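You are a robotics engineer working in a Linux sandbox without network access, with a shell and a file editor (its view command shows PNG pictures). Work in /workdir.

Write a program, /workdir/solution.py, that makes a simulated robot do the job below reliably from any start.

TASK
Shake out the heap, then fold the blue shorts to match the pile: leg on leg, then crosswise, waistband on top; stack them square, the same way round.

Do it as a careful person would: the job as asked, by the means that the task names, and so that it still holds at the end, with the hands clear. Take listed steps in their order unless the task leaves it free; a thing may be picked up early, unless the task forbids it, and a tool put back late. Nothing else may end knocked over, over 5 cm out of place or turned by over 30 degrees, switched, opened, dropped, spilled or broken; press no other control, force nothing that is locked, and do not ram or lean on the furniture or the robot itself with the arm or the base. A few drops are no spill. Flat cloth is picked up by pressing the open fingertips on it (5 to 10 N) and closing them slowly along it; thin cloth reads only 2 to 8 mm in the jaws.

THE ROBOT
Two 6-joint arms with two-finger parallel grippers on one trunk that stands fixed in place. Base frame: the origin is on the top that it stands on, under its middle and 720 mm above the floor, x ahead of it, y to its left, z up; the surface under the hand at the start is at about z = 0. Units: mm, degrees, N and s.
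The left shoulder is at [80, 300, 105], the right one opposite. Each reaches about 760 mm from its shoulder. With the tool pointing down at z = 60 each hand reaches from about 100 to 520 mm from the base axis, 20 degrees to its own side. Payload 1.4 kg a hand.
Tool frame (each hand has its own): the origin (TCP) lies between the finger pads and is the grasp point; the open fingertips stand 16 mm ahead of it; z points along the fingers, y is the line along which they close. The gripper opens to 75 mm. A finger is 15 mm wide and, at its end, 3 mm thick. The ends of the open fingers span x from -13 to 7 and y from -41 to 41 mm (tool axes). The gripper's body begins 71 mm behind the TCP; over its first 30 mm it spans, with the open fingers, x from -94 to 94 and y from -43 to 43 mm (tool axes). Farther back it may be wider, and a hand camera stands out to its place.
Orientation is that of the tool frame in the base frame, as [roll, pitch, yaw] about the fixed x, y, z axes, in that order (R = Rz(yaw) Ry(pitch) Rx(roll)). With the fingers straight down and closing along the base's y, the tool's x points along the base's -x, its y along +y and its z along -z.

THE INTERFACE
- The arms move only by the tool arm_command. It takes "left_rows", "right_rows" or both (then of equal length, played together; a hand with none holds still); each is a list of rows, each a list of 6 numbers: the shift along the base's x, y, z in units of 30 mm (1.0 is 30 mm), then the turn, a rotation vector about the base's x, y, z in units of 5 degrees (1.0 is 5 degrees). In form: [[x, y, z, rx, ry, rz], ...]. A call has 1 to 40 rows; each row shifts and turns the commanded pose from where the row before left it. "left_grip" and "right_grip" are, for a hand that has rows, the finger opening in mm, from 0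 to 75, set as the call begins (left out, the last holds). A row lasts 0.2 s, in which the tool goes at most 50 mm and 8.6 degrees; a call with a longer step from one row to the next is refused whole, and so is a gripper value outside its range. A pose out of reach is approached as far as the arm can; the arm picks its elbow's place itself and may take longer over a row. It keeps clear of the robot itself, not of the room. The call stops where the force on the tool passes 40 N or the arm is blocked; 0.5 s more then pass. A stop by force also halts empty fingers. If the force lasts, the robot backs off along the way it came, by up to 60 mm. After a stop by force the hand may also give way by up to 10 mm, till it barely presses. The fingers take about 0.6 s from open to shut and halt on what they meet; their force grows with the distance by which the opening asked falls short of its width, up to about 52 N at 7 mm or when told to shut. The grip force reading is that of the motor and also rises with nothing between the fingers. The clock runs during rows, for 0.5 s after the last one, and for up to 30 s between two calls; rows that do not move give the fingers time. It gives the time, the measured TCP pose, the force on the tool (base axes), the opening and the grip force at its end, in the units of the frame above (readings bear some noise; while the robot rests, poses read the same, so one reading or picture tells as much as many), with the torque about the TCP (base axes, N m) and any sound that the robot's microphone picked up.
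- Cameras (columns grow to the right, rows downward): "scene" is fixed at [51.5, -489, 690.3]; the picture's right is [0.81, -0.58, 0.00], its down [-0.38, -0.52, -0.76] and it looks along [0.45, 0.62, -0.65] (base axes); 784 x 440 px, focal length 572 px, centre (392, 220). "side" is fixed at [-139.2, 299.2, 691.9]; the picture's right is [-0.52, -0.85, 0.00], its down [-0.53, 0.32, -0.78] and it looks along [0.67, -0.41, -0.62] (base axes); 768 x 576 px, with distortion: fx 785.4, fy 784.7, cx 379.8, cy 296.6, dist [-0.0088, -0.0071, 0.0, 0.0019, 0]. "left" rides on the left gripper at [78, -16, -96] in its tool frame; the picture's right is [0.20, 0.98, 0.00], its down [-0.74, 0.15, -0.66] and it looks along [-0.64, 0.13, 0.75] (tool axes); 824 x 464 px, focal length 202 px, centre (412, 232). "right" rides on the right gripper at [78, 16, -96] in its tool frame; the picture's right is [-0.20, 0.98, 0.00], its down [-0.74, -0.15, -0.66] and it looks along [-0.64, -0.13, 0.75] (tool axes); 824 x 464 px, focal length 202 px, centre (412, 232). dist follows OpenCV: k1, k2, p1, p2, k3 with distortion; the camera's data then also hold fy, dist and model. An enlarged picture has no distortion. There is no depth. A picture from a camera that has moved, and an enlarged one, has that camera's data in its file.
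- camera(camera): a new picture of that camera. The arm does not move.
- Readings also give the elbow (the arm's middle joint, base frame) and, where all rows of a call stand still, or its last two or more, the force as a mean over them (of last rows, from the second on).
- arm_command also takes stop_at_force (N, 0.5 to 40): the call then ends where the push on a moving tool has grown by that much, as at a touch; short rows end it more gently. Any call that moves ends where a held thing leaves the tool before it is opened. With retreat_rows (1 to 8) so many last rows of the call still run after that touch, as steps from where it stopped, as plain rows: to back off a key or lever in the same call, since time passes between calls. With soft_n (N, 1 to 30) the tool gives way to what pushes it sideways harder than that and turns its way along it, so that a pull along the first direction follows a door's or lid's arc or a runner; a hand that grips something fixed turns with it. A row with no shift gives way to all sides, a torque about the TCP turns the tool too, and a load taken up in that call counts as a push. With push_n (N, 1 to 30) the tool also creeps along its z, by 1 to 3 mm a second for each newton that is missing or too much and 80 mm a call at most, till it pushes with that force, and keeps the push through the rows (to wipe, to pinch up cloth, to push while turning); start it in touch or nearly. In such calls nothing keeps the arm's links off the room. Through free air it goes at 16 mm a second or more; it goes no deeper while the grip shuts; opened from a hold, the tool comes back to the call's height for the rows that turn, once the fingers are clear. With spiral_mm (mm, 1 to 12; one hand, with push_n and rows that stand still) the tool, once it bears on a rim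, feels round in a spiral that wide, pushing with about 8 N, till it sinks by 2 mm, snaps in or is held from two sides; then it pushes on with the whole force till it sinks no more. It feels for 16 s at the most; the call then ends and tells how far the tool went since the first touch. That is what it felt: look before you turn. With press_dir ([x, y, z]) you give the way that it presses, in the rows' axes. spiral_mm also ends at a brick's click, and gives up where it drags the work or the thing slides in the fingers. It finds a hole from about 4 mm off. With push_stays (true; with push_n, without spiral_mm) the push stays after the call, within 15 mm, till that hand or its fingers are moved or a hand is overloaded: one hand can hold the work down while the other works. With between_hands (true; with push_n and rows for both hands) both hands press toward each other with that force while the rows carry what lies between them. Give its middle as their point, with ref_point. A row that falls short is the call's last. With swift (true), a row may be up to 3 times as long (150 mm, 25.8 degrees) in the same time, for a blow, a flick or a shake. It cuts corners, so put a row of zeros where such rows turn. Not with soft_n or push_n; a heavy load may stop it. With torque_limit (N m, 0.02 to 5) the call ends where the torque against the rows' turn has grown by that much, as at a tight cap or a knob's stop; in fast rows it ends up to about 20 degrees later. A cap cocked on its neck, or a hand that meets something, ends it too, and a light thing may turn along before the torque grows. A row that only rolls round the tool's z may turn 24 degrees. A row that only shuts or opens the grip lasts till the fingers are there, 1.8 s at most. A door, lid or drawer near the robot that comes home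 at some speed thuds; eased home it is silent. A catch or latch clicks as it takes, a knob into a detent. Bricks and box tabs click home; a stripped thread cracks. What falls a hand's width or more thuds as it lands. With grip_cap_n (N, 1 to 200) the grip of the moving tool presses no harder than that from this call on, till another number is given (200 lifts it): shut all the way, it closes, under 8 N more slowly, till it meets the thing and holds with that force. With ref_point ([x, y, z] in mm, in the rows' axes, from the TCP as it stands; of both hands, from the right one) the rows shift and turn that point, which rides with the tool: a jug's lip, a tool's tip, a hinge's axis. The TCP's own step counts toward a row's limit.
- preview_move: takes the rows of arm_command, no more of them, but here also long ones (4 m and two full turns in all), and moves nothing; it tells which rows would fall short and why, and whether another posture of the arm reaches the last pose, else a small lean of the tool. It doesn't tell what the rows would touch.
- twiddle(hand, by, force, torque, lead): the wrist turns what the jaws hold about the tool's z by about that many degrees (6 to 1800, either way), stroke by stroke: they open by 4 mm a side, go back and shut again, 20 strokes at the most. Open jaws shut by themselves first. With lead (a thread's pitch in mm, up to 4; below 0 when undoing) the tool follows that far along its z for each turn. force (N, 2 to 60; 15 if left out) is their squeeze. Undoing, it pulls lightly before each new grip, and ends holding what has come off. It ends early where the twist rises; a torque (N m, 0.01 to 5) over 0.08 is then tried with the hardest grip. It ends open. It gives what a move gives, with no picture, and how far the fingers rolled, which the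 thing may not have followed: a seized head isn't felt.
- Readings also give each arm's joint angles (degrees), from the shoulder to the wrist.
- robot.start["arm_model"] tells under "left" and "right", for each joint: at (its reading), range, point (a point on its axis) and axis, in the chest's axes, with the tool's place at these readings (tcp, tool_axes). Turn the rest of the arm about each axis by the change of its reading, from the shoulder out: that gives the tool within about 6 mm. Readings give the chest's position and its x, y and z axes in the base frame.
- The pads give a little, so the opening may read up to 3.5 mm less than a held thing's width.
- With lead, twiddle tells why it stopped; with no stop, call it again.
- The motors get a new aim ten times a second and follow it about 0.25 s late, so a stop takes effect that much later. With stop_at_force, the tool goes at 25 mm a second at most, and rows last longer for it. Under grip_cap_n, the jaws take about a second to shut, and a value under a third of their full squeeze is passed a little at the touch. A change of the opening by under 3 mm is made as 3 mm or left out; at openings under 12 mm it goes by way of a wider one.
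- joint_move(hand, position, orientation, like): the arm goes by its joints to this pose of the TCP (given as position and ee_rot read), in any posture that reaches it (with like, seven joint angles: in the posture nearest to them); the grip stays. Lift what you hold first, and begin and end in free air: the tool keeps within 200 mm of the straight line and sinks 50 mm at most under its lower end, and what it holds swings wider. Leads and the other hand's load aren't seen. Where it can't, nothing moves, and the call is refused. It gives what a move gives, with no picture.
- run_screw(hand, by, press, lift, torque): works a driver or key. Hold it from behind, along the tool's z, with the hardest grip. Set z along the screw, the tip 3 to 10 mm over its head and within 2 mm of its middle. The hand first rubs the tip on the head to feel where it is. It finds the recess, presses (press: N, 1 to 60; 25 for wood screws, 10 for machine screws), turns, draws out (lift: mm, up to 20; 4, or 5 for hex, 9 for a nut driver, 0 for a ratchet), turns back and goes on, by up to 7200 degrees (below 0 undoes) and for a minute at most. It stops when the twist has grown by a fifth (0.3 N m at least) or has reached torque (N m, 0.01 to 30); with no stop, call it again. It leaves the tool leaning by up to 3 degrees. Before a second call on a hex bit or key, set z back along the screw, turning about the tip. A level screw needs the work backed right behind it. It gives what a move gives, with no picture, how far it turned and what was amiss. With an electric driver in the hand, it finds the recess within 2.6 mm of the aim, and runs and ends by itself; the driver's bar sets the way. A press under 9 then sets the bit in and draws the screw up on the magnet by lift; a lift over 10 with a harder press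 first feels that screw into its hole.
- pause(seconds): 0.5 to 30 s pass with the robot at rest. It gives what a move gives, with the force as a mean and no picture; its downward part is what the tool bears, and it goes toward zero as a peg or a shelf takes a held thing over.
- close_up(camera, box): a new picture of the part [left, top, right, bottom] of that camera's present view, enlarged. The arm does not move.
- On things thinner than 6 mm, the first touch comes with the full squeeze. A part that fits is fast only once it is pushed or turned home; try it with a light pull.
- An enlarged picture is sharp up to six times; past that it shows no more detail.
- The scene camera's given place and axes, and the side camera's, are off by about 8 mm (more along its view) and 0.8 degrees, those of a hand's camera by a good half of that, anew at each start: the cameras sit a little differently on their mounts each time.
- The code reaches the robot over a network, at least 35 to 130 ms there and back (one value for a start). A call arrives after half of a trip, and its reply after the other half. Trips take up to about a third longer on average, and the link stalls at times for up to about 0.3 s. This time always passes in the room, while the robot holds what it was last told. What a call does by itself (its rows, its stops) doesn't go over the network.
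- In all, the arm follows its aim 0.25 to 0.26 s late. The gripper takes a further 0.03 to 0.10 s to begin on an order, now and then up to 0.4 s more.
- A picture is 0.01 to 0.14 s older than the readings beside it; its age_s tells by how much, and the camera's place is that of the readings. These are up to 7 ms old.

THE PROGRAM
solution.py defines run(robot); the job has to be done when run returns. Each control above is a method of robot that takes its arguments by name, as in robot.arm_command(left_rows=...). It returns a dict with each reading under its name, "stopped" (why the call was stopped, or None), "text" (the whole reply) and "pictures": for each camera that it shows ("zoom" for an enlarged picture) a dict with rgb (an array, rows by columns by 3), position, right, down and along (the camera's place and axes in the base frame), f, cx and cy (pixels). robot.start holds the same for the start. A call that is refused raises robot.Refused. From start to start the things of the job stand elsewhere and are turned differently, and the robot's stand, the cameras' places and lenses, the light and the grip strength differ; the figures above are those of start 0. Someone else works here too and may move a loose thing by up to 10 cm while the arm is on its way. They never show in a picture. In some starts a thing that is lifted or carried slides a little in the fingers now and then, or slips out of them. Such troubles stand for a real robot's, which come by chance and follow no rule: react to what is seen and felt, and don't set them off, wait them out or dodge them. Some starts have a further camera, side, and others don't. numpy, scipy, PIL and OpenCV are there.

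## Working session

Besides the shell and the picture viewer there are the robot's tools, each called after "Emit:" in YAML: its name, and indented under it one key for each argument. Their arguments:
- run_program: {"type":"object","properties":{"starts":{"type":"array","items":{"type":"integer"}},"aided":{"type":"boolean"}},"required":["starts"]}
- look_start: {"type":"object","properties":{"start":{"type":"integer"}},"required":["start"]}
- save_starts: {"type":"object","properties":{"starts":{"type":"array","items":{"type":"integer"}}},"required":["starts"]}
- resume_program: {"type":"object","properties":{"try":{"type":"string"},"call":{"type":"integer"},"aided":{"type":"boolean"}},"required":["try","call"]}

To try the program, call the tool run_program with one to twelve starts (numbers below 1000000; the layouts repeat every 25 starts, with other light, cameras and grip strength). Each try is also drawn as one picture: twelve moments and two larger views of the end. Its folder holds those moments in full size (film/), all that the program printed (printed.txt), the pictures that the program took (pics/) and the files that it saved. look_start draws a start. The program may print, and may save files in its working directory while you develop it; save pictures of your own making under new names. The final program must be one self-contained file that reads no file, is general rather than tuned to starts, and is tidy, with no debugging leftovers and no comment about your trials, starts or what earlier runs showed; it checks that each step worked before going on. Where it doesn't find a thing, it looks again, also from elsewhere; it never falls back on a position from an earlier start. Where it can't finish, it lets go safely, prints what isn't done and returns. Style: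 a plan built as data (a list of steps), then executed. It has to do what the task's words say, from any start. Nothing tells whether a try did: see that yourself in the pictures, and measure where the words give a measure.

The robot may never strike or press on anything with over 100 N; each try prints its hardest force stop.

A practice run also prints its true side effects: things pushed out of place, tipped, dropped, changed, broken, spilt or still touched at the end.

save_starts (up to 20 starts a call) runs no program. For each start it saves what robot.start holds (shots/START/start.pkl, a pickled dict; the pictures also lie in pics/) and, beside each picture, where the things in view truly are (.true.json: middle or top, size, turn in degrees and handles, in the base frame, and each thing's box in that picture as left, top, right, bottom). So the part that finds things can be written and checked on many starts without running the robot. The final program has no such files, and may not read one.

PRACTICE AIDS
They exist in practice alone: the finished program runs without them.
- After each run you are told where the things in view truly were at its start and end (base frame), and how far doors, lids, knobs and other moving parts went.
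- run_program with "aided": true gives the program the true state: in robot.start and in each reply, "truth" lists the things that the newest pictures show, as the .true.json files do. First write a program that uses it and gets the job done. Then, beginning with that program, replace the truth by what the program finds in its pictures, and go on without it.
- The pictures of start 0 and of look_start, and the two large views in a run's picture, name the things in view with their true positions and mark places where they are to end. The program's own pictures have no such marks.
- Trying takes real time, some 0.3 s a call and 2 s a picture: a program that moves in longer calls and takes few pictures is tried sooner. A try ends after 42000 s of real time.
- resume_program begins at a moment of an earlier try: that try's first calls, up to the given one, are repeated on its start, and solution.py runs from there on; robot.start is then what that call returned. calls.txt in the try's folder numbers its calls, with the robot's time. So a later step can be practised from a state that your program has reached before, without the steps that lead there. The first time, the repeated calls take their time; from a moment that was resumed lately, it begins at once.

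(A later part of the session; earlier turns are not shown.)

```bash
cd /workdir; wc -l src/*; sed -n 1,520p solution.py
```

```text
   58 src/a_head.py
  342 src/b_arms.py
  168 src/c_pics.py
  127 src/d_cal.py
   72 src/e_eyes.py
  182 src/f_shapes.py
  163 src/g_hands.py
  441 src/h_job.py
 1553 total
"""Shake out a heap of shorts, fold them like those on the pile and stack them there.

Lengths are in mm and angles in degrees, in the robot's base frame. Hands are numbered:
0 is the left one and 1 the right one.
"""
import itertools
import re
from dataclasses import dataclass, replace

import cv2
import numpy as np
from scipy.spatial.distance import cdist
from scipy.spatial.transform import Rotation

HANDS = ("left", "right")
UP = np.array([0.0, 0.0, 1.0])


class Trouble(Exception):
    """A step did not work."""


def unit(v):
    v = np.asarray(v, float)
    return v / np.maximum(np.linalg.norm(v, axis=-1, keepdims=True), 1e-9)


def norm(v):
    return np.linalg.norm(v, axis=-1)


def wrap(angle):
    return (angle + 180) % 360 - 180


def heading(v):
    return np.degrees(np.arctan2(v[..., 1], v[..., 0]))


def along(angle):
    return np.stack([np.cos(np.radians(angle)), np.sin(np.radians(angle))], -1)


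def at(point, z):
    return np.array([point[0], point[1], z], float)


def spin(axis, angle):
    """Rotation matrices about the x (0), y (1) or z (2) axis."""
    c, s = np.cos(np.radians(angle)), np.sin(np.radians(angle))
    i, j = (axis + 1) % 3, (axis + 2) % 3
    turn = np.zeros(np.shape(angle) + (3, 3))
    turn[..., axis, axis] = 1
    turn[..., i, i] = turn[..., j, j] = c
    turn[..., j, i], turn[..., i, j] = s, -s
    return turn


# ---------------------------------------------------------------------------- the arms' geometry

BASES = np.array([[60.0, 300.0, 105.0], [60.0, -300.0, 105.0]])
JOINT_LOW = np.array([-145.0, -84.0, 30.0, -20.0, -55.0, -115.0])
JOINT_HIGH = np.array([145.0, 114.0, 170.0, 85.0, 55.0, 115.0])
JOINT_SPRING = np.radians([80.0, 80.0, 80.0, 10.0, 10.0, 10.0]) * 1000  # N mm a degree
FINGERTIP = 16.0
PARKED = np.array([[30, -10, 80, 80, 0, 0], [-30, -10, 80, 80, 0, 0]], float)
# Balls that wrap an arm: twelve along its links, then those of the hand in tool axes.
HAND_BALLS = np.array([[[-40, 30, -75], [-40, -30, -75], [-25, 30, -35], [-25, -30, -35],
                        [0, 30, 5], [0, -30, 5], [25, -8 * side, -90], [78, -16 * side, -96],
                        [-75, 0, -90]] for side in (1, -1)], float)
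BALL_RADII = np.array([45, 45, 35, 35, 58, 60, 48, 35, 40, 35, 54, 35,
                       35, 35, 20, 20, 10, 10, 12, 22, 20], float)
OFF_THE_TABLE = [4, 8, 9, 12, 13, 19, 20]


def skeleton(q):
    """Fingertip places, tool axes and ball centres for joint angles of shape (..., 2, 6)."""
    axes = spin(2, q[..., 0])
    shoulder = BASES + 20 * axes[..., 0]
    elbow = shoulder + 264 * (axes @ spin(1, q[..., 1]))[..., 2]
    wrist = elbow + 252.25 * (axes @ spin(1, q[..., 1] + q[..., 2] - 13.76))[..., 2]
    axes = axes @ spin(1, q[..., 1:4].sum(-1))
    knuckle = wrist + 74 * axes[..., 2]
    motor = knuckle - 50 * axes[..., 0]
    axes = axes @ spin(0, q[..., 4]) @ spin(2, q[..., 5])
    tcp = knuckle + 166.2 * axes[..., 2] + 43.95 * axes[..., 0]
    links = [0 * tcp + BASES - 70 * UP]
    links += [shoulder + (elbow - shoulder) * t for t in (0, 1 / 3, 2 / 3)]
    links += [elbow + (wrist - elbow) * t for t in (0, 0.25, 0.5, 0.75, 1)]
    links += [knuckle, motor, knuckle + 50 * axes[..., 2]]
    hand = tcp[..., None, :] + HAND_BALLS @ np.swapaxes(axes, -1, -2)
    return tcp + FINGERTIP * axes[..., 2], axes, np.concatenate([np.stack(links, -2), hand], -2)


class Body:
    """The arms as they truly stand, their joints being off from the readings by these errors.

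    The readings are zeroed so that they nearly give the hands' true places in the home posture.
    """

    def __init__(self, home, errors=0.0):
        self.home, self.errors = home, errors
        self.shift = 0.85 * (skeleton(home)[0] - skeleton(home + errors)[0])

    def __call__(self, q):
        tips, axes, balls = skeleton(q + self.errors)
        return tips + self.shift, axes, balls + self.shift[..., None, :]


def facing(axes):
    """The way a hand faces, away from its camera, once it is swung to point straight down."""
    return np.degrees(np.arctan2(-axes[..., 1, 0] - axes[..., 0, 1],
                                 axes[..., 1, 1] - axes[..., 0, 0]))


@dataclass
class Aim:
    """A place for the fingertips, and how the hand should stand there as far as it can."""
    point: np.ndarray
    yaw: float             # the way it faces; the jaws close across that
    level: float = 0.0     # 1 where the jaws may slant no more than the lean asks
    lean: tuple = (0, 0)   # the level part of the way that the fingers point


class Planner:
    """Finds joint angles for both arms that keep clear of the robot, the table and the pile."""

    def __init__(self, body):
        self.body = body
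        # Middle, radius and height of what stands on the table; at first the arms' own plates.
        self.bumps = [(base[:2], 110, 25) for base in BASES]

    def misfit(self, q, aims, near):
        """What is wrong with postures (n, 2, 6): the faults, and what is only less good."""
        tips, axes, balls = self.body(q)
        # The robot guards itself by the readings, so the arms are kept clear by those too.
        both = np.array([balls, skeleton(q)[2]])
        apart = norm(both[:, :, 0, 3:, None] - both[:, :, 1, None, 3:]).min(0)
        apart -= BALL_RADII[3:, None] + BALL_RADII[3:]
        own = norm(both[..., 9:, None, :] - both[..., None, :4, :]).min(0)
        own -= BALL_RADII[9:, None] + BALL_RADII[:4]
        pole = norm(both[..., :2]).min(0) - BALL_RADII
        out = ((balls[:, :, 9] - BASES)[..., :2] * along(q[..., 0])).sum(-1)
        body = balls[:, :, OFF_THE_TABLE]
        height = body[..., 2] - BALL_RADII[OFF_THE_TABLE]
        for middle, radius, top in self.bumps:
            height = height - top * np.clip((radius + 60 - norm(body[..., :2] - middle)) / 60, 0, 1)
        angles = np.array([q, q + self.body.errors])
        # High up, where the arms move fast, an elbow that is nearly straight could snap through.
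        low = JOINT_LOW + np.clip((tips[..., 2:] - 370) / 5, 0, 16) * np.eye(6)[2]
        hinges = [3 * (low - angles.min(0)), 3 * (angles.max(0) - JOINT_HIGH),
                  0.3 * (38 - apart.min(1)), 0.3 * (38 - apart.min(2)), 0.3 * (38 - own.min(3)),
                  0.3 * (90 - pole), 38 - out, 0.05 * (75 - out), 0.5 * (16 - height)]
        faults = [np.maximum(h, 0).reshape(len(q), -1) for h in hinges]
        wishes = []
        for h in (0, 1):
            aim = aims.get(h)
            wishes.append((q[:, h] - near[h]) * (0.01 if aim else 0.1))
            if aim:
                slant = axes[:, h, None, :, 1] @ at(aim.lean, -1)
                faults += [tips[:, h] - aim.point, 40 * aim.level * slant]
                wishes += [2.5 * (axes[:, h, :, 2] - unit(at(aim.lean, -1))), q[:, h, 4:5] / 50,
                           (1.2 + 4 * aim.level) * (along(facing(axes[:, h])) - along(aim.yaw))]
        return np.hstack(faults), np.hstack(wishes)

    def solve(self, q, aims, near=None, rounds=8):
        """The best posture for the aims, from q on; a hand with no aim stays at near."""
        near = q if near is None else near
        probes = np.vstack([np.zeros(12), 0.02 * np.eye(12)]).reshape(13, 2, 6)
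        for _ in range(rounds):
            r = np.hstack(self.misfit(q + probes, aims, near))
            slope = (r[1:] - r[0]) / 0.02
            steps = [np.linalg.solve(slope @ slope.T + d * np.eye(12), -slope @ r[0])
                     for d in (0.001, 0.005, 0.03, 0.3, 5.0)]
            trials = q + np.reshape(steps, (-1, 2, 6))
            mend = np.linalg.solve(slope @ slope.T + 0.3 * np.eye(12), slope)
            mends = np.hstack(self.misfit(trials, aims, near)) @ mend.T
            trials = np.concatenate([trials, trials - mends.reshape(-1, 2, 6), [q]])
            costs = (np.hstack(self.misfit(trials, aims, near)) ** 2).sum(1)
            q = trials[costs.argmin()]
            if costs[-1] - costs.min() < 0.003:
                break
        return q

    def cost(self, q, aims):
        faults, wishes = self.misfit(q[None], aims, q)
        return (faults ** 2).sum(), (wishes ** 2).sum()

    def afresh(self, q, aims, tilt=0.0):
        """Like solve, but from where each aimed hand would stand alone, tilted outward so far."""
        guess = q.copy()
        for h, aim in aims.items():
            out, alone = aim.point[:2] - BASES[h, :2], PARKED.copy()
            far = np.clip(norm(out), 200, 600)
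            roll = np.clip(wrap(heading(out) - aim.yaw), -110, 110)
            alone[h] = [heading(out), far / 6 - 25, 130 - far / 7, 70, 0, roll]
            lean = np.add(aim.lean, np.tan(np.radians(tilt)) * unit(out))
            guess[h] = self.solve(alone, {h: replace(aim, lean=lean)})[h]
        return self.solve(guess, aims, rounds=25)


# ---------------------------------------------------------------------------- moving the arms

SENSES = np.array([[-1, 1, 1, 1, -1, -1], [1, 1, 1, 1, 1, 1]])  # of the joints' readings
ZEROS = np.array([0, 0, 0, 0, 90, 0])
STRAIGHT = 12  # an elbow that reads less has snapped through, and rows can't bring it back
ADRIFT = 1.3  # a free hand with more lag than this has a command other than reckoned
SHORTFALL = re.compile(r"(left|right) hand .*?row (\d+).*?short by ([\d.]+) mm and ([\d.]+) deg")


def eased(length, step):
    """Fractions of a way, one for each row, that start and end gently."""
    count = int(np.ceil(1.3 * length / step)) + 1
    t = np.arange(1, count + 1) / count
    return 0.4 * t + 0.6 * t * t * (3 - 2 * t)


class Arms:
    """Plays joint paths as rows, and makes up for the give in the joints."""

    def __init__(self, robot):
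        self.robot, self.reading = robot, robot.start
        self.q = self.measured()      # where the arms are meant to be
        self.bias = np.zeros((2, 6))  # what is added to that in the commands
        self.sent = self.measured()   # where the commands stand
        self.unsure = set()           # the hands for which that is only a guess
        self.planner = Planner(Body(self.q))

    @property
    def body(self):
        return self.planner.body

    def measured(self):
        angles = np.array([self.reading[name + "_joint angles"] for name in HANDS])
        return (np.delete(angles, 2, axis=1) - ZEROS) * SENSES

    def tips(self):
        return self.body(self.measured())[0]

    def width(self, h):
        return self.reading[HANDS[h] + "_grip_width"]

    def strain(self, hands=(0, 1)):
        return max(norm(self.reading[HANDS[h] + "_wrist_force"]) for h in hands)

    def aim(self, h):
        tips, axes, _ = self.body(self.q)
        return Aim(tips[h], facing(axes[h]))

    @staticmethod
    def rows(path):
        tips, axes, _ = skeleton(np.array(path))
        shifts = np.diff(tips - FINGERTIP * axes[..., 2], axis=0)
        turns = Rotation.from_matrix((axes[1:] @ np.swapaxes(axes[:-1], -1, -2)).reshape(-1, 3, 3))
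        return np.dstack([shifts / 30, turns.as_rotvec(degrees=True).reshape(-1, 2, 3) / 5])

    @staticmethod
    def size(rows):
        """How long rows are, 1 being the longest plain row."""
        return np.maximum(norm(rows[..., :3]) / 1.63, norm(rows[..., 3:]) / 1.68).max(-1)

    def lag(self):
        """How far each hand is from its command, as a row's shift plus its turn."""
        return norm(self.rows([self.sent, self.measured()]).reshape(2, 2, 3)).sum(1) + 1e-6

    def play(self, path, grips=None, bias=None, swift=False, **options):
        """Goes through the postures, one a row, while the bias fades to the one given."""
        bias = self.bias if bias is None else bias
        ahead = list(path + np.linspace(self.bias, bias, len(path) + 1)[1:])
        options.update({HANDS[h] + "_grip": width for h, width in (grips or {}).items()})
        self.q, self.bias, stops = path[-1], bias, 0
        while ahead:
            for h in np.flatnonzero(self.measured()[:, 2] < STRAIGHT):
                self.anchor(h, ahead[0])
            way, goals = [self.sent], [0]
            for i, q in enumerate(ahead):
                parts = int(self.size(self.rows([way[-1], q]))[0] / (2.7 if swift else 0.9)) + 1
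                way += list(np.linspace(way[-1], q, parts + 1)[1:])
                goals += [i] * parts
            reached = goals[self.send(way[:41], options)]
            if not self.reading["stopped"]:
                ahead = ahead[reached + 1:]
                continue
            # An arm that only trailed too far behind is led on from where it has got to.
            self.sent, self.unsure = self.measured(), {0, 1}
            ahead, swift, stops = ahead[reached:], False, stops + 1
            if stops > 2 or "blocked" not in self.reading["stopped"] or self.strain() > 15:
                self.q, self.bias = self.measured(), np.zeros((2, 6))
                raise Trouble(f"the arms were stopped ({self.reading['stopped']})")

    def send(self, way, options):
        """Makes one call of a way; gives the number of rows that it ran."""
        rows = self.rows(way)
        call = {name + "_rows": rows[:, h].tolist() for h, name in enumerate(HANDS)}
        if self.size(rows).max() > 1:
            call["swift"] = True
        self.reading = self.robot.arm_command(**call, **options)
        misses = SHORTFALL.findall(self.reading["text"])
        count = min((int(miss[1]) for miss in misses), default=len(rows))
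        self.sent = way[count].copy()
        for name, _, mm, degrees in misses:
            h, short = HANDS.index(name), float(mm) / 30 + float(degrees) / 5
            self.sent[h] += (self.measured() - self.sent)[h] * short / max(short, self.lag()[h])
            self.unsure.add(h)
        return count

    def anchor(self, h, q):
        """Sets a hand's command to a posture outright, as rows can only shift it."""
        tips, axes, _ = skeleton(q)
        try:
            self.reading = self.robot.joint_move(
                hand=HANDS[h], position=(tips[h] - FINGERTIP * axes[h, :, 2]).tolist(),
                orientation=Rotation.from_matrix(axes[h]).as_euler("xyz", degrees=True).tolist(),
                like=np.insert(q[h] * SENSES[h] + ZEROS, 2, 0).tolist())
        except self.robot.Refused:
            self.sent[h] = self.measured()[h]
        else:
            self.sent[h] = q[h]
            self.unsure.discard(h)

    def wait(self, rows=1, grips=None, **options):
        self.play([self.q] * rows, grips, **options)

    def travel(self, goal, grips=None, clear=130):
        """Takes empty hands to a posture, keeping the fingertips high on the way."""
        start = self.q

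        def postures(t, lead):
            shares = t[:, None] + np.outer(t * (1 - t), [lead, -lead])
            return start + (goal - start) * shares[..., None]

        # One arm goes ahead of the other where that keeps them farther apart.
        fine = np.linspace(0, 1, 21)
        lead = min((0, 0.5, -0.5, 1, -1), key=lambda lead: 30 * abs(lead) + (
            self.planner.misfit(postures(fine, lead), {}, start)[0] ** 2).sum())
        ends = self.body(np.array([start, goal]))[0]
        path = []
        for q in postures(eased(self.size(self.rows(postures(fine, lead))).sum(), 2.0), lead)[:-1]:
            tips, axes, _ = self.body(q)
            least = np.minimum(clear, (ends[..., 2] + 1.5 * norm((tips - ends)[..., :2])).min(0))
            aims = {h: Aim(at(tips[h], least[h]), facing(axes[h]), lean=axes[h, :2, 2])
                    for h in (0, 1) if tips[h, 2] < least[h] - 1}
            path.append(self.planner.solve(q, aims))
        self.play(path + [goal], grips, np.zeros((2, 6)), swift=True)
        for h in grips or ():
            if h in self.unsure or self.lag()[h] > ADRIFT:
                self.anchor(h, goal)

    def route(self, stops, step, q=None):
        """Postures that take the fingertips straight from stop to stop, each {hand: Aim}."""
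        q = near = self.q if q is None else q
        tips, axes, _ = self.body(q)
        hands = list(stops[0])
        first = {h: replace(stops[0][h], point=tips[h], yaw=facing(axes[h])) for h in hands}
        table = np.array([[np.r_[s[h].point, s[h].yaw, s[h].level, s[h].lean] for h in hands]
                          for s in [first] + stops])
        table[..., 3] = np.unwrap(table[..., 3], period=360, axis=0)
        legs = np.diff(table, axis=0)
        marks = np.r_[0, np.cumsum((norm(legs[..., :3]) + abs(legs[..., 3])).max(1) + 1e-6)]
        path = []
        for mark in eased(marks[-1], step) * marks[-1]:
            row = np.apply_along_axis(lambda v: np.interp(mark, marks, v), 0, table)
            aims = {h: Aim(v[:3], v[3], v[4] ** 4, v[5:]) for h, v in zip(hands, row)}
            near = np.array([q[h] if h in aims else near[h] for h in (0, 1)])
            q = self.planner.solve(q, aims, near)
            path.append(q)
        return path

    def carry(self, stops, step=40, grips=None, keep_bias=False):
        bias = self.bias.copy()
        if not keep_bias:
            bias[list(stops[0])] = 0
        self.play(self.route(stops, step), grips, bias, swift=step > 40)

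    def settle(self, hands, within=2.5, tries=3):
        """Leads the commands on until the hands have got to where they are meant to be."""
        for _ in range(tries):
            lag = self.q - self.measured()
            off = norm(self.tips() - self.body(self.q)[0]) + abs(lag[:, 3:5]).max(1)
            late = [h for h in hands if off[h] > within + 1]
            if not late or self.strain(hands) > 12:
                return
            bias = self.bias.copy()
            bias[late] = np.clip(bias + lag, -6, 6)[late]
            self.play([self.q], bias=bias)

    def press(self, aims, force):
        """Sets the fingertips down, leading each joint on by what gives a push straight down."""
        path = self.route([aims], 15)
        nudged = path[-1] + np.eye(6)[:, None, :] * 0.1
        rise = (self.body(nudged)[0] - self.body(path[-1])[0])[..., 2].T / np.radians(0.1)
        bias = self.bias.copy()
        bias[list(aims)] -= (force * rise / JOINT_SPRING)[list(aims)]
        self.play(path + path[-1:], bias=bias)


# ---------------------------------------------------------------------------- pictures

def blueness(rgb):
    rgb = rgb.astype(np.float32) + 8
    return np.log(2 * rgb[..., 2] / (rgb[..., 0] + rgb[..., 1]))


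def blurred(layer, cells):
    return cv2.GaussianBlur(layer.astype(np.float32), (0, 0), cells)


def disc(radius):
    size = 2 * int(round(radius)) + 1
    return cv2.getStructuringElement(cv2.MORPH_ELLIPSE, (size, size))


def grown(mask, radius):
    """A mask grown by so many cells, or shrunk if they are fewer than none."""
    change = cv2.dilate if radius > 0 else cv2.erode
    return change(mask.astype(np.uint8), disc(abs(radius))) > 0


class Grid:
    """Square cells on the table around a middle; rows run along the heading given."""

    def __init__(self, middle, half, cell, angle=0.0):
        self.middle, self.cell = np.asarray(middle, float)[:2], cell
        self.axes = np.array([along(angle), along(angle + 90)])
        self.half = (np.ones(2) * half / cell).astype(int)
        self.shape = tuple(2 * self.half + 1)
        self.points = self.place(np.stack(np.indices(self.shape), -1))

    def place(self, cells):
        return self.middle + (cells - self.half) * self.cell @ self.axes

    def cells(self, points):
        return (np.asarray(points)[..., :2] - self.middle) @ self.axes.T / self.cell + self.half

    def raised(self, z):
        return np.dstack([self.points, np.zeros(self.shape) + z])

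    def read(self, layer, points):
        cells = np.clip(np.rint(self.cells(points)).astype(int), 0, 2 * self.half)
        return layer[cells[..., 0], cells[..., 1]]

    def outline(self, mask):
        """Points 2 mm apart, anticlockwise round the largest patch."""
        found, _ = cv2.findContours(mask.astype(np.uint8), cv2.RETR_EXTERNAL, cv2.CHAIN_APPROX_NONE)
        line = self.place(max(found, key=cv2.contourArea)[:, 0, ::-1])
        line = (np.roll(line, 1, 0) + 2 * line + np.roll(line, -1, 0)) / 4
        way = np.r_[0, np.cumsum(norm(np.diff(line, axis=0)))]
        return np.stack([np.interp(np.arange(0, way[-1], 2), way, v) for v in line.T], 1)


class Picture:
    """A picture from a hand's camera, with that camera's place, axes (as columns) and lens."""

    def __init__(self, data, h, q, home):
        self.h, self.q, self.home = h, q, home
        self.rgb = np.ascontiguousarray(data["rgb"], np.uint8)
        self.place = np.array(data["position"], float)
        self.axes = np.array([data["right"], data["down"], data["along"]], float).T
        self.focus, self.centre = data["f"], np.array([data["cx"], data["cy"]], float)
        blue, red = blueness(self.rgb[::4, ::4]).ravel(), self.rgb[::4, ::4, 0].ravel()
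        warm = blue <= max(-0.12, blue.min())
        wood = warm & (red >= np.percentile(red[warm], 75))
        self.wood_blue, self.wood_red = np.median(blue[wood]), np.median(red[wood])
        tips, axes, balls = skeleton(q)
        self.mount = (self.place - tips[h]) @ axes[h], axes[h].T @ self.axes
        self.errors = np.zeros(12)
        self.agreement = 0.0  # the share of its features that lie where other pictures have them
        self.clear = np.ones(self.rgb.shape[:2], np.uint8)  # 0 where an arm is in the way
        for ball in [*balls[h, :4], *balls[1 - h, :9]]:
            depth = (ball - self.place) @ self.axes[:, 2]
            if depth > 80:
                middle = tuple(int(v) for v in self.pixels(ball))
                cv2.circle(self.clear, middle, int(self.focus * 55 / depth), 0, -1)

    def camera(self, errors):
        """The camera's place and axes, given the errors of six joints, its seat and its turn."""
        tips, axes, _ = Body(self.home, errors[..., None, :6])(self.q)
        tip, tool = tips[..., self.h, :], axes[..., self.h, :, :]
        turn = Rotation.from_rotvec(errors[..., 9:], degrees=True).as_matrix()
        seat = (tool * (self.mount[0] + errors[..., None, 6:9])).sum(-1)
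        return tip + seat, tool @ turn @ self.mount[1]

    def corrected(self, errors):
        self.errors, (self.place, self.axes) = errors, self.camera(errors)
        return self

    def pixels(self, points):
        seen = (points - self.place) @ self.axes
        return self.centre + self.focus * seen[..., :2] / np.maximum(seen[..., 2:], 1e-2)

    def rays(self, pixels):
        """Directions in the camera's own axes."""
        flat = (pixels - self.centre) / self.focus
        return unit(np.concatenate([flat, np.ones_like(flat[..., :1])], -1))

    def sample(self, points):
        """The colours in which points appear, and which of them are in view."""
        uv = self.pixels(points).astype(np.float32)
        inside = cv2.remap(self.clear, uv, None, cv2.INTER_NEAREST) > 0
        return cv2.remap(self.rgb, uv, None, cv2.INTER_LINEAR, None, cv2.BORDER_REPLICATE), inside

    def sort(self, points):
        """1 where points appear on blue cloth, -1 where on wood, 0 where hidden or unseen."""
        rgb, inside = self.sample(points)
        rgb = cv2.GaussianBlur(rgb, (0, 0), 0.7)
        blue = blueness(rgb) - self.wood_blue
        cloth = grown(grown(blue > 0.43, -1), 2) & (blue > 0.3)
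        wood = grown((blue < 0.15) & (rgb[..., 0] > 0.42 * self.wood_red), 1) & ~cloth
        return (1.0 * cloth - wood).astype(np.float32) * inside

    def lines(self, points):
        """How much a raster of points, 1 mm apart, looks like thin dark lines on the cloth."""
        shade = blurred(np.log(self.sample(points)[0][..., 1:].sum(-1) + 10), 1)
        dark = cv2.morphologyEx(shade, cv2.MORPH_BLACKHAT, disc(4))
        return np.minimum(dark, 0.1) * grown(self.sort(points) > 0, -3)


class View:
    """Cloth at one height, as from above: it is where no picture shows wood."""
```

```bash
cd /workdir; sed -n 520,1000p solution.py
```

```text
    def __init__(self, grid, pictures, z=3.0, barred=False):
        self.grid, self.pictures, self.z = grid, pictures, z
        self.open = ~(np.zeros(grid.shape, bool) | barred)
        votes = np.array([picture.sort(grid.raised(z)) for picture in pictures])
        self.sorts = np.where(votes.min(0) < 0, -1, votes.max(0)).astype(np.float32)
        blue = grown(grown((self.sorts > 0) & self.open, -2), 2)
        count, labels, stats, _ = cv2.connectedComponentsWithStats(blue.astype(np.uint8))
        if count < 2 or stats[1:, 4].max() * grid.cell ** 2 < 8000:
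            raise Trouble("no blue cloth is in view")
        self.cloth = grown(labels == 1 + stats[1:, 4].argmax(), 2) & (self.sorts > 0)
        self.points = grid.points[self.cloth]
        self.area = len(self.points) * grid.cell ** 2
        self.outline = grid.outline(self.cloth)

    def bends(self):
        """For each point of the outline, the heading out of the cloth and the angle it makes."""
        before, after = (heading(np.roll(self.outline, k, 0) - self.outline) for k in (11, -11))
        angles = (before - after) % 360
        return after + angles / 2 + 180, angles

    def corners(self):
        """Tip and outward direction of each corner of the outline."""
        headings, angles = self.bends()
        sharpest = np.min([np.roll(angles, k) for k in range(-9, 10)], 0)
        free = self.grid.read(grown(self.sorts < 0, 5), self.outline)
        return [(self.outline[i], along(headings[i]))
                for i in np.flatnonzero((angles <= sharpest) & (angles < 135) & free)]

    def lines(self, grid):
        return np.max([picture.lines(grid.raised(self.z)) for picture in self.pictures], 0)

    def creases(self, points):
        """How strongly the cloth's colour changes at these points, as at an edge or a fold."""
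        low, high = points.reshape(-1, 2).min(0), points.reshape(-1, 2).max(0)
        fine = Grid((low + high) / 2, (high - low) / 2 + 10, 1.0)
        layers = []
        for picture in self.pictures:
            rgb, seen = picture.sample(fine.raised(self.z))
            shade = blurred(np.log(rgb[..., 1:].sum(-1) + 10), 1)
            change = cv2.morphologyEx(shade, cv2.MORPH_GRADIENT, disc(2))
            layers.append(change * grown(seen, -4))
        return fine.read(np.max(layers, 0), points)


# ---------------------------------------------------------------------------- truing the cameras

GRIPPER_OUTLINE = np.array([[345, 180], [480, 180], [625, 300], [560, 464], [265, 464], [200, 300]])
# The likely errors of a hand's camera: those that last, and those of a single picture.
LASTING = np.array([0.5, 0.25, 0.25, 2.1, 1.4, 2.7, 1.2, 1.2, 1.5, 0.3, 0.3, 0.3])
PASSING = np.array([0.19, 0.2, 0.05, 0.05, 0.38, 0.2, 1.0, 1.0, 1.0, 0.08, 0.08, 0.08])


class Landmarks:
    """Features of a picture: as marks on the table top, and as directions into the room."""

    TABLE = Grid((250, -150), (550, 750), 2.0).raised(0)
    AROUND, ABOVE = np.meshgrid(np.arange(-180, 180, 0.25), np.radians(np.arange(-55, 35, 0.25)))
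    ROOM = 1e6 * np.dstack([along(AROUND), np.tan(ABOVE)])

    def __init__(self, picture):
        self.picture = picture
        self.grey = cv2.GaussianBlur(np.log(picture.rgb @ np.float32([0.5, 0.3, 0.2]) + 20),
                                     (0, 0), 0.7)
        free = cv2.fillPoly(np.ones(self.grey.shape, np.uint8), [GRIPPER_OUTLINE], 0)
        cloth = grown(blurred(blueness(picture.rgb), 2) - picture.wood_blue > 0.43, 2)
        self.kinds = [self.find(self.TABLE, free & ~cloth), self.find(self.ROOM, free)]

    def find(self, points, free):
        uv = self.picture.pixels(points).astype(np.float32)
        free = cv2.erode(cv2.remap(free, uv, None, cv2.INTER_NEAREST), np.ones((15, 15)))
        x, y, width, height = cv2.boundingRect(free)
        if min(width, height) < 30:
            return None
        uv, free = uv[y:y + height, x:x + width], free[y:y + height, x:x + width]
        flat = cv2.remap(self.grey, uv, None, cv2.INTER_LINEAR, None, cv2.BORDER_REPLICATE)
        flat -= cv2.GaussianBlur(flat, (0, 0), 12)
        flat /= np.sqrt(cv2.GaussianBlur(flat * flat, (0, 0), 12)) + 0.02
        flat = np.clip(128 + 60 * flat, 0, 255).astype(np.uint8)
        sift = cv2.SIFT_create(1200, contrastThreshold=0.02, edgeThreshold=12)
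        keys = list({key.pt: key for key in sift.detect(flat, free)}.values())
        if len(keys) < 10:
            return None
        for key in keys:
            key.angle = 0
        keys, looks = sift.compute(flat, keys)
        spots = np.float32([key.pt for key in keys])
        rays = self.picture.rays(cv2.remap(uv, spots[None], None, cv2.INTER_LINEAR)[0])
        return spots + np.float32([x, y]), unit(np.sqrt(looks)).astype(np.float32), rays

    def shared(self, other, kind):
        """Pairs of rays, one of each camera, that go to the same feature."""
        a, b = self.kinds[kind], other.kinds[kind]
        if a is None or b is None:
            return np.zeros((0, 2, 3))
        unlike = 2 - 2 * a[1] @ b[1].T
        unlike[cdist(a[0], b[0]) > (75, 100)[kind]] = 0.9
        match, (best, second) = unlike.argmin(1), np.partition(unlike, 1, axis=1)[:, :2].T
        good = (unlike.argmin(0)[match] == np.arange(len(match))) & (best < 0.6 * second)
        good = np.flatnonzero(good & (best < 0.2))
        good = good[np.argsort(best[good])[:80]]
        return np.stack([a[2][good], b[2][match[good]]], 1)


def true_up(loose, fixed=(), lasting=0.0, coarsest=25):
    """Moves the loose pictures' cameras till all agree; gives each hand's lasting errors."""
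    marks, pictures = [*loose, *fixed], [mark.picture for mark in loose]
    pairs = [(i, j) for i in range(len(loose)) for j in range(i + 1, len(marks))]
    ties = []
    for kind in (0, 1):
        rays = [marks[i].shared(marks[j], kind) for i, j in pairs]
        ties.append((np.repeat(pairs, [len(r) for r in rays], axis=0), np.concatenate(rays)))

    def gaps(moved=0, *camera):
        places = np.array([mark.picture.place for mark in marks])
        axes = np.array([mark.picture.axes for mark in marks])
        if camera:
            places[moved], axes[moved] = camera
        (eye, ray), (far_eye, far_ray) = [
            (places[who], np.einsum("nkij,nkj->nki", axes[who], rays)) for who, rays in ties]
        depth = -eye[..., 2] / np.minimum(ray[..., 2], -0.05)
        hits = (eye + ray * depth[..., None])[..., :2]
        planes = np.cross(far_eye[:, :1] - far_eye[:, 1:], far_ray)
        skew = (planes[:, 0] * far_ray[:, 1]).sum(1) / (norm(planes).mean(1) + 10)
        return np.vstack([(hits[:, 0] - hits[:, 1]) / (0.005 * norm(depth))[:, None],
                          np.outer(skew / 0.003, [1, 0])])

    owners = np.eye(2)[:, [picture.h for picture in pictures]]
    effect = np.vstack([np.kron(owners, lasting * np.eye(12)),
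                        np.kron(np.eye(len(loose)), np.diag(PASSING))])
    x = np.zeros(len(effect))
    for scale in np.minimum(coarsest, (25, 20, 14, 10, 7, 5, 3, 2, 2, 1.4, 1, 1)):
        gap = gaps()
        weight = 1 / (1 + (gap ** 2).sum(1, keepdims=True) / scale ** 2)
        slope = effect @ [((gaps(i, *camera) - gap) * weight).ravel() / 1e-3
                          for i, picture in enumerate(pictures)
                          for camera in zip(*picture.camera(picture.errors + 1e-3 * np.eye(12)))]
        pull = slope @ (gap * weight).ravel() + x
        step = -np.linalg.solve(slope @ slope.T + np.eye(len(x)), pull)
        x += step
        for picture, change in zip(pictures, (step @ effect).reshape(-1, 12)):
            picture.corrected(picture.errors + change)
    tied, agreeing = np.vstack([who for who, _ in ties]), norm(gaps()) < 2
    for i, picture in enumerate(pictures):
        picture.agreement = agreeing[(tied == i).any(1)].sum() / ((tied == i).sum() + 5)
    return lasting * x[:24].reshape(2, 12)


# The ends of the left hand's open fingers in its pictures, as pixels from their tips.
FINGER_ENDS = np.array([[[-1, 0], [1, 0], [2, 8], [-1, 26], [-22, 26]],
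                        [[-1, 0], [1, 0], [18, 26], [-8, 26], [-6, 10]]])


def mount_error(pictures):
    """How far a hand's camera sits from its given place (tool axes), judged by the fingertips."""
    last, h = pictures[-1], pictures[-1].h
    light = np.log(np.max([picture.rgb.max(-1) for picture in pictures], 0) + np.float32(40))
    tips, axes, _ = skeleton(last.q)
    ends = tips[h] + np.array([[5, -39.4, 0], [5, 39.4, 0]]) @ axes[h].T
    across, gaps = [], []
    for end, shape in zip(ends, FINGER_ENDS[::-1] * [-1, 1] if h else FINGER_ENDS):
        wedge = cv2.fillPoly(np.ones((36, 49), np.float32), [np.int32(shape + [24, 9])], 0)
        u, v = np.rint(last.pixels(end)).astype(int)
        likeness = cv2.matchTemplate(light[v - 34:v + 52, u - 49:u + 50], wedge,
                                     cv2.TM_CCOEFF_NORMED, mask=np.float32(grown(wedge == 0, 4)))
        _, best, _, spot = cv2.minMaxLoc(np.nan_to_num(likeness, posinf=0))
        ray = last.axes @ last.rays(np.add(spot, (u - 25, v - 25)))
        across.append((np.eye(3) - np.outer(ray, ray)) * (best > 0.6))
        gaps.append(across[-1] @ (end - last.place))
    return np.linalg.solve(sum(across) + 0.05 * np.eye(3), sum(gaps)) @ axes[h]


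# ---------------------------------------------------------------------------- looking

# Postures from which the hands' cameras look down on the table; the first sees its middle best.
LOOKS = np.array([[[-24, -21, 53, 83, -4, -87], [-26, 5, 61, 82, -54, 93]],
                  [[26, 5, 61, 82, 54, -93], [24, -21, 53, 83, 4, 87]],
                  [[66, -17, 90, 83, 36, -108], [-70, -10, 80, 83, -36, 105]]], float)


class Eyes:
    """Takes pictures, and brings them all into one frame."""

    def __init__(self, robot, arms):
        self.robot, self.arms, self.marks, self.errors = robot, arms, [], np.zeros((2, 12))

    def take(self, h):
        data = self.robot.camera(camera=HANDS[h])["pictures"][HANDS[h]]
        picture = Picture(data, h, self.arms.measured(), self.arms.body.home)
        return picture.corrected(self.errors[h].copy())

    def enlarged(self, picture, points):
        """A sharper picture of these points, from a camera that has not moved since."""
        uv, size = picture.pixels(points), np.array(picture.rgb.shape[1::-1])
        low = np.clip(uv.min(0) - 15, 0, size - 60)
        high = np.clip(uv.max(0) + 15, low + 60, size)
        data = self.robot.close_up(camera=HANDS[picture.h], box=[int(v) for v in (*low, *high)])
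        large = Picture(data["pictures"]["zoom"], picture.h, picture.q, picture.home)
        large.place, large.axes, large.wood_blue = picture.place, picture.axes, picture.wood_blue
        return large

    def pose(self, looks, hands):
        goal = self.arms.q.copy()
        goal[list(hands)] = looks[list(hands)]
        self.arms.travel(goal, dict.fromkeys(hands, 75))
        self.arms.wait()
        return [self.take(h) for h in hands]

    def survey(self):
        """Pictures from all postures; their fit gives the errors of the joints and the cameras."""
        self.errors, chance = np.zeros((2, 12)), np.random.default_rng(0)
        pictures = [picture for looks in LOOKS[::-1] for picture in self.pose(looks, (0, 1))]
        seats = np.pad([mount_error(pictures[h::2]) for h in (0, 1)], [(0, 0), (6, 3)])
        # A fit that has locked on to chance likenesses is begun again from other errors.
        for attempt in range(8):
            self.errors = seats + chance.normal(0, 0.6 * LASTING, (2, 12)) * (attempt > 0)
            self.marks = [Landmarks(p.corrected(self.errors[p.h].copy())) for p in pictures]
            self.errors += true_up(self.marks, lasting=LASTING)
            shares = [picture.agreement for picture in pictures]
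            if min(shares) > 0.15 and np.mean(shares) > 0.57 - 0.03 * attempt:
                self.arms.planner.body = Body(self.arms.body.home, self.errors[:, :6])
                return pictures
        raise Trouble("the pictures do not fit together")

    def look(self, looks, hands=(0, 1)):
        """Pictures from these postures, taken anew while one does not fit those of the survey."""
        for _ in range(3):
            pictures = self.pose(looks, hands)
            true_up([Landmarks(picture) for picture in pictures], self.marks, coarsest=7)
            if min(picture.agreement for picture in pictures) > 0.5:
                break
        return pictures


def bared(picture, view, point):
    """The area around a point where a view had cloth and a newer picture shows wood."""
    grid = view.grid
    inside = grown(view.cloth, -7) & (norm(grid.points - point) < 180)
    cv2.fillPoly(picture.clear, [GRIPPER_OUTLINE], 0)
    return (picture.sort(grid.raised(view.z))[inside] < 0).sum() * grid.cell ** 2


# ---------------------------------------------------------------------------- the shorts' shapes

WAIST = 370.0  # the width of the flat waistband
# Outlines from the middle of the waistband: along the centre fold, then to the left of it.
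HALVED = np.array([[0, 0], [290, 0], [470, 40], [470, 285], [275, 268], [45, 192], [0, 190]])
FOLDED = np.array([[0, 0], [268, 0], [268, 266], [70, 286], [70, 205], [45, 192], [0, 190]])
MIDDLE = np.array([136, 145])  # of the folded shorts


@dataclass
class Frame:
    origin: np.ndarray
    angle: float

    def place(self, local):
        return self.origin + np.asarray(local) @ along(self.angle + np.array([0, 90]))

    def local(self, points):
        return (points[..., :2] - self.origin) @ along(self.angle + np.array([0, 90])).T


def filled(grid, polygon):
    cells = np.rint(grid.cells(polygon)[:, ::-1] * 16).astype(np.int32)
    return cv2.fillPoly(np.zeros(grid.shape, np.uint8), [cells], 1, shift=4) > 0


def fit(view, shape, angles=range(0, 360, 30)):
    """The frame that lays a shape on the cloth of a view, and the share that they overlap."""
    moments = cv2.moments(np.float32(shape))
    middle = np.array([moments["m10"], moments["m01"]]) / moments["m00"]
    sides = np.roll(shape, -1, 0) - shape
    normals, fits = along(heading(sides) - 90), []
    outline = view.outline[view.grid.read(grown(view.open, -3), view.outline)]
    for angle in angles:
        frame = Frame(view.points.mean(0) - Frame(0, angle).place(middle), angle)
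        for scale in (60, 40, 30, 20, 15, 10, 7, 5, 5, 5):
            line = frame.local(outline[::3])
            t = np.clip(((line[:, None] - shape) * sides).sum(-1) / norm(sides) ** 2, 0, 1)
            gaps = norm(line[:, None] - shape - t[..., None] * sides)
            normal, weight = normals[gaps.argmin(1)], 1 / (1 + (gaps.min(1) / scale) ** 2)
            off = ((line - shape[gaps.argmin(1)]) * normal).sum(1)
            slope = np.c_[normal, line[:, 0] * normal[:, 1] - line[:, 1] * normal[:, 0]]
            step = np.linalg.lstsq(slope * weight[:, None], off * weight, rcond=None)[0]
            frame = Frame(frame.place(step[:2]), wrap(frame.angle + np.degrees(step[2])))
        mask = filled(view.grid, frame.place(shape)) & view.open
        fits.append((frame, (mask & view.cloth).sum() / (mask | view.cloth).sum()))
    return max(fits, key=lambda pair: pair[1])


def depths(line):
    """How far inside its hull each point of an outline lies."""
    hull = cv2.convexHull(np.float32(line))
    return np.array([cv2.pointPolygonTest(hull, tuple(p), True) for p in line])


def heap_holds(view):
    """The corner that juts farthest out of a heap, and the tip of the next pleat on its left.

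    Each is given as a point of the outline and the direction out of the heap there.
    """
    depth, found = depths(view.outline), []
    for tip, outward in view.corners():
        order = (norm(view.outline - tip).argmin() - np.arange(len(depth))) % len(depth)
        notches = depth[order] - depth[order[0]]
        pleat = view.outline[np.roll(order, -notches[:35].argmax())]
        bulge = pleat[:50] @ along(heading(pleat[50] - pleat[0]) + 90)
        edge = pleat[:50][bulge > bulge.max() - 2].mean(0)
        forth = along(heading(pleat[47] - pleat[34]) + 90)
        found.append((min(notches[:35].max(), notches[-35:].max()), (tip, outward), (edge, forth)))
    if not found:
        raise Trouble("the heap shows no corner")
    return max(found, key=lambda holds: holds[0])[1:]


def waistband(view):
    """For each point of the outline, whether the waistband's two seams run along inside it."""
    line = view.outline
    tangents = heading(np.roll(line, -8, 0) - np.roll(line, 8, 0))[::3, None] + [-12, -6, 0, 6, 12]
    depth, aside = np.mgrid[2:62, -16:17:2][..., None]
    patches = (line[::3, None, None, None] + depth * along(tangents + 90)[:, :, None, None]
               + aside * along(tangents)[:, :, None, None])
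    points = np.insert(patches, 2, 10, axis=-1).reshape(len(tangents), -1, 3)
    clearness = 0
    for picture in view.pictures:
        rgb, seen = picture.sample(points)
        shade = np.log(rgb[..., 1:].sum(-1) + 10).reshape(patches.shape[:-1]).mean(-1)
        blue = seen & (blueness(rgb) - picture.wood_blue > 0.3)
        blue = blue.reshape(patches.shape[:-1]).all(-1)
        outer, inner = shade[..., :-6], shade[..., 6:]
        seam = np.minimum(outer, inner) - shade[..., 3:-3] - 0.3 * abs(outer - inner)
        faint = np.max([(seam * blue[..., :-6])[..., k:k - 22] for k in range(8)], 0)
        clearness = np.maximum(clearness, np.minimum(seam[..., 22:], 2 * faint).max((1, 2)))
    smooth = np.median([np.roll(clearness, k) for k in range(-2, 3)], 0)
    return np.repeat(smooth > 0.025, 3)[:len(line)]


def waistband_ends(view, near):
    """Both ends of the waistband as far as it shows, best near a point; and the way it runs there.

    Seen from outside the cloth, the first is its left end, and it runs to the right.
    """
    line = view.outline
    found = np.flatnonzero(waistband(view))
    if len(found) < 15:
        raise Trouble("the waistband does not show")
    gaps = np.diff(found, append=found[0] + len(line))
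    found = np.unwrap(np.roll(found, -1 - gaps.argmax()), period=len(line)).astype(int)
    found = found[0] + (found - found[0]) % len(line)
    pieces = np.split(found, 1 + np.flatnonzero(np.diff(found) > 7))
    found = np.concatenate([p for p in pieces if 4 * len(p) > max(map(len, pieces))])
    stretches = np.split(found, 1 + np.flatnonzero(np.diff(found) > 30))
    best = max(stretches, key=lambda s: 4 * len(s) - norm(line[s % len(line)] - near).min())
    ends = []
    for last, way in ((best[0], -1), (best[-1], 1)):
        beyond = line[(last + way * np.arange(-20, 22)) % len(line)]
        outward = heading(beyond[18] - beyond[0])
        tip = beyond[15:][(beyond[15:] @ along(outward - 50 * way)).argmax()]
        ends.append((tip, outward + 90 * (1 - way)))
    return ends


def waist_corners(view, frame):
    """The left and the right end of the waistband, in a frame along the legs."""
    line = frame.local(view.outline)
    near = line[:, 0] < line[:, 0].min() + 75
    sharpness = np.clip(180 - view.bends()[1], 0, 100)[near, None]
    return view.outline[near][(line[near] @ [[-1, -1], [1.15, -0.9]] + sharpness / 5).argmax(0)]


def waist_middle(view, left, right):
    """The middle of the waistband's edge.

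    As far as an end of the waistband may be tucked in, the centre seam tells where its middle is.
    """
    waist = Frame((left + right) / 2, heading(left - right) - 90)
    line = waist.local(view.outline)
    line = line[line[:, 0] < 70]
    sides = np.arange(-70, 71)
    edge = np.c_[line[abs(line[:, 1:] - sides).argmin(0), 0], sides]
    grid = Grid(waist.place([90, 0]), 100, 1.0, waist.angle)
    ways = np.arange(8, 80, 2)[:, None, None] * along(np.arange(-12, 13)) + [42, 0]
    seams = grid.read(view.lines(grid), waist.place(edge[:, None, None] + ways))
    clearness = np.percentile(seams, 30, axis=1).max(1)
    best = (np.sqrt(clearness) / (1 + (sides / 50) ** 2)).argmax()
    tucked = max(0, int(WAIST - norm(left - right)) // 2)
    return waist.place(edge[np.clip(best, 70 - tucked, 70 + tucked)])


def inner_hem_corners(view, frame, join):
    """The left and the right leg's corner at the gap between them, in a frame along the legs.

    Where no gap shows, both are the end of the clearest crease near the side that join gives.
    """
    line = frame.local(view.outline)
    hems = (line[:, 0] > 280) & (abs(line[:, 1]) < 80)
    if not hems.any():
        raise Trouble("the legs do not lie out")
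    gap = np.roll(line, -(depths(line) * hems).argmax(), 0)
    left, right = gap[:120], gap[-120:]
    left, right = left[(left @ [1, -0.8]).argmax()], right[(right @ [1, 0.8]).argmax()]
    if min(left[0], right[0]) > gap[0, 0] + 60:
        return left, right
    ends = line[hems]
    ways = np.arange(10, 80, 2)[:, None, None] * along(np.arange(156, 205, 2))
    seams = view.creases(frame.place(ends[:, None, None] + ways))
    clearness = np.percentile(seams, 35, axis=1).max(1) / (1 + ((ends[:, 1] - join) / 40) ** 2)
    return (ends[clearness.argmax()],) * 2


def leg_widths(view, frame, join):
    """How wide the left and the right leg lie at their hems."""
    left, right = inner_hem_corners(view, frame, join)
    line = frame.local(view.outline)
    sides = line[line[:, 0] > min(left[0], right[0]) - 50, 1]
    return sides.max() - left[1], right[1] - sides.min()


def leg_lengths(view, frame):
    """How far from the waistband the left and the right leg end."""
    line = Frame(waist_corners(view, frame).mean(0), frame.angle).local(view.outline)
    line = line[(line[:, 0] > 120) & (abs(abs(line[:, 1]) - 110) < 50)]
    return [np.percentile(line[side * line[:, 1] > 0, 0], 50) for side in (1, -1)]


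# ---------------------------------------------------------------------------- handling cloth

@dataclass
class Pinch:
    point: np.ndarray
    ridge: float           # heading of the ridge that the jaws are to raise
    opening: float
    roll: float = 0.0      # by how much the wrist will have to roll afterwards
    lean: tuple = (0, 0)
    drift: tuple = (0, 0)  # how far the hand moves while the jaws shut
    least: float = 1.5     # what the jaws read with all the layers; 0 to only hold them down
    either_way: bool = True  # whether the hand may also face the other way along the ridge


def from_outside(edge, outward, depth, opening):
    """A pinch so far inside an edge, with the hand leaning out to spare what lies behind it."""
    return Pinch(edge - depth * outward, heading(outward), opening, lean=-0.33 * outward)


def moved(aims, shift):
    return {h: replace(aim, point=aim.point + shift) for h, aim in aims.items()}


def drawn_back(aims, height):
    return {h: replace(aim, point=aim.point - height * at(aim.lean, -1)) for h, aim in aims.items()}


class Hands:
    """Pinches, carries, shakes and lets go of cloth."""

    def __init__(self, arms, eyes):
        self.arms, self.eyes, self.planner = arms, eyes, arms.planner
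        self.held = {}    # for each hand that holds cloth, where it took it
        self.twist = {}   # each hand's yaw against the line from the right hand to the left one
        self.lifts = 0    # how often the cloth has been taken up to be carried
        self.misses = [0, 0]     # how many pinches in a row each hand has missed, two at the most
        self.last = np.zeros(2)  # where it was last let go
        self.doubted = None      # its outline before it seemed to have moved

    def stance(self, pinches, z):
        """The cost, the posture and the aims of the best way to make these pinches."""
        kept = {h: self.arms.aim(h) for h in self.held if h not in pinches}
        rest = np.array([self.arms.q[h] if h in kept else PARKED[h] for h in (0, 1)])
        ways, turns = [], [(0, 180) if p.either_way else (0,) for p in pinches.values()]
        for tilt, *flips in itertools.product((0, 35), *turns):
            aims = {h: Aim(at(p.point, z), wrap(p.ridge + flip), 1, p.lean)
                    for (h, p), flip in zip(pinches.items(), flips)}
            q = self.planner.solve(self.planner.afresh(rest, aims, tilt), {**aims, **kept}, rest)
            faults, wishes = self.planner.cost(q, aims)
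            rolls = sum((max(0, abs(q[h, 5] + p.roll) - 90) / 15) ** 2 for h, p in pinches.items())
            ways.append((5 * faults + wishes + rolls, q, aims, kept))
        return min(ways, key=lambda way: way[0])

    def pinch(self, view, pinches, lift=40):
        arms = self.arms
```

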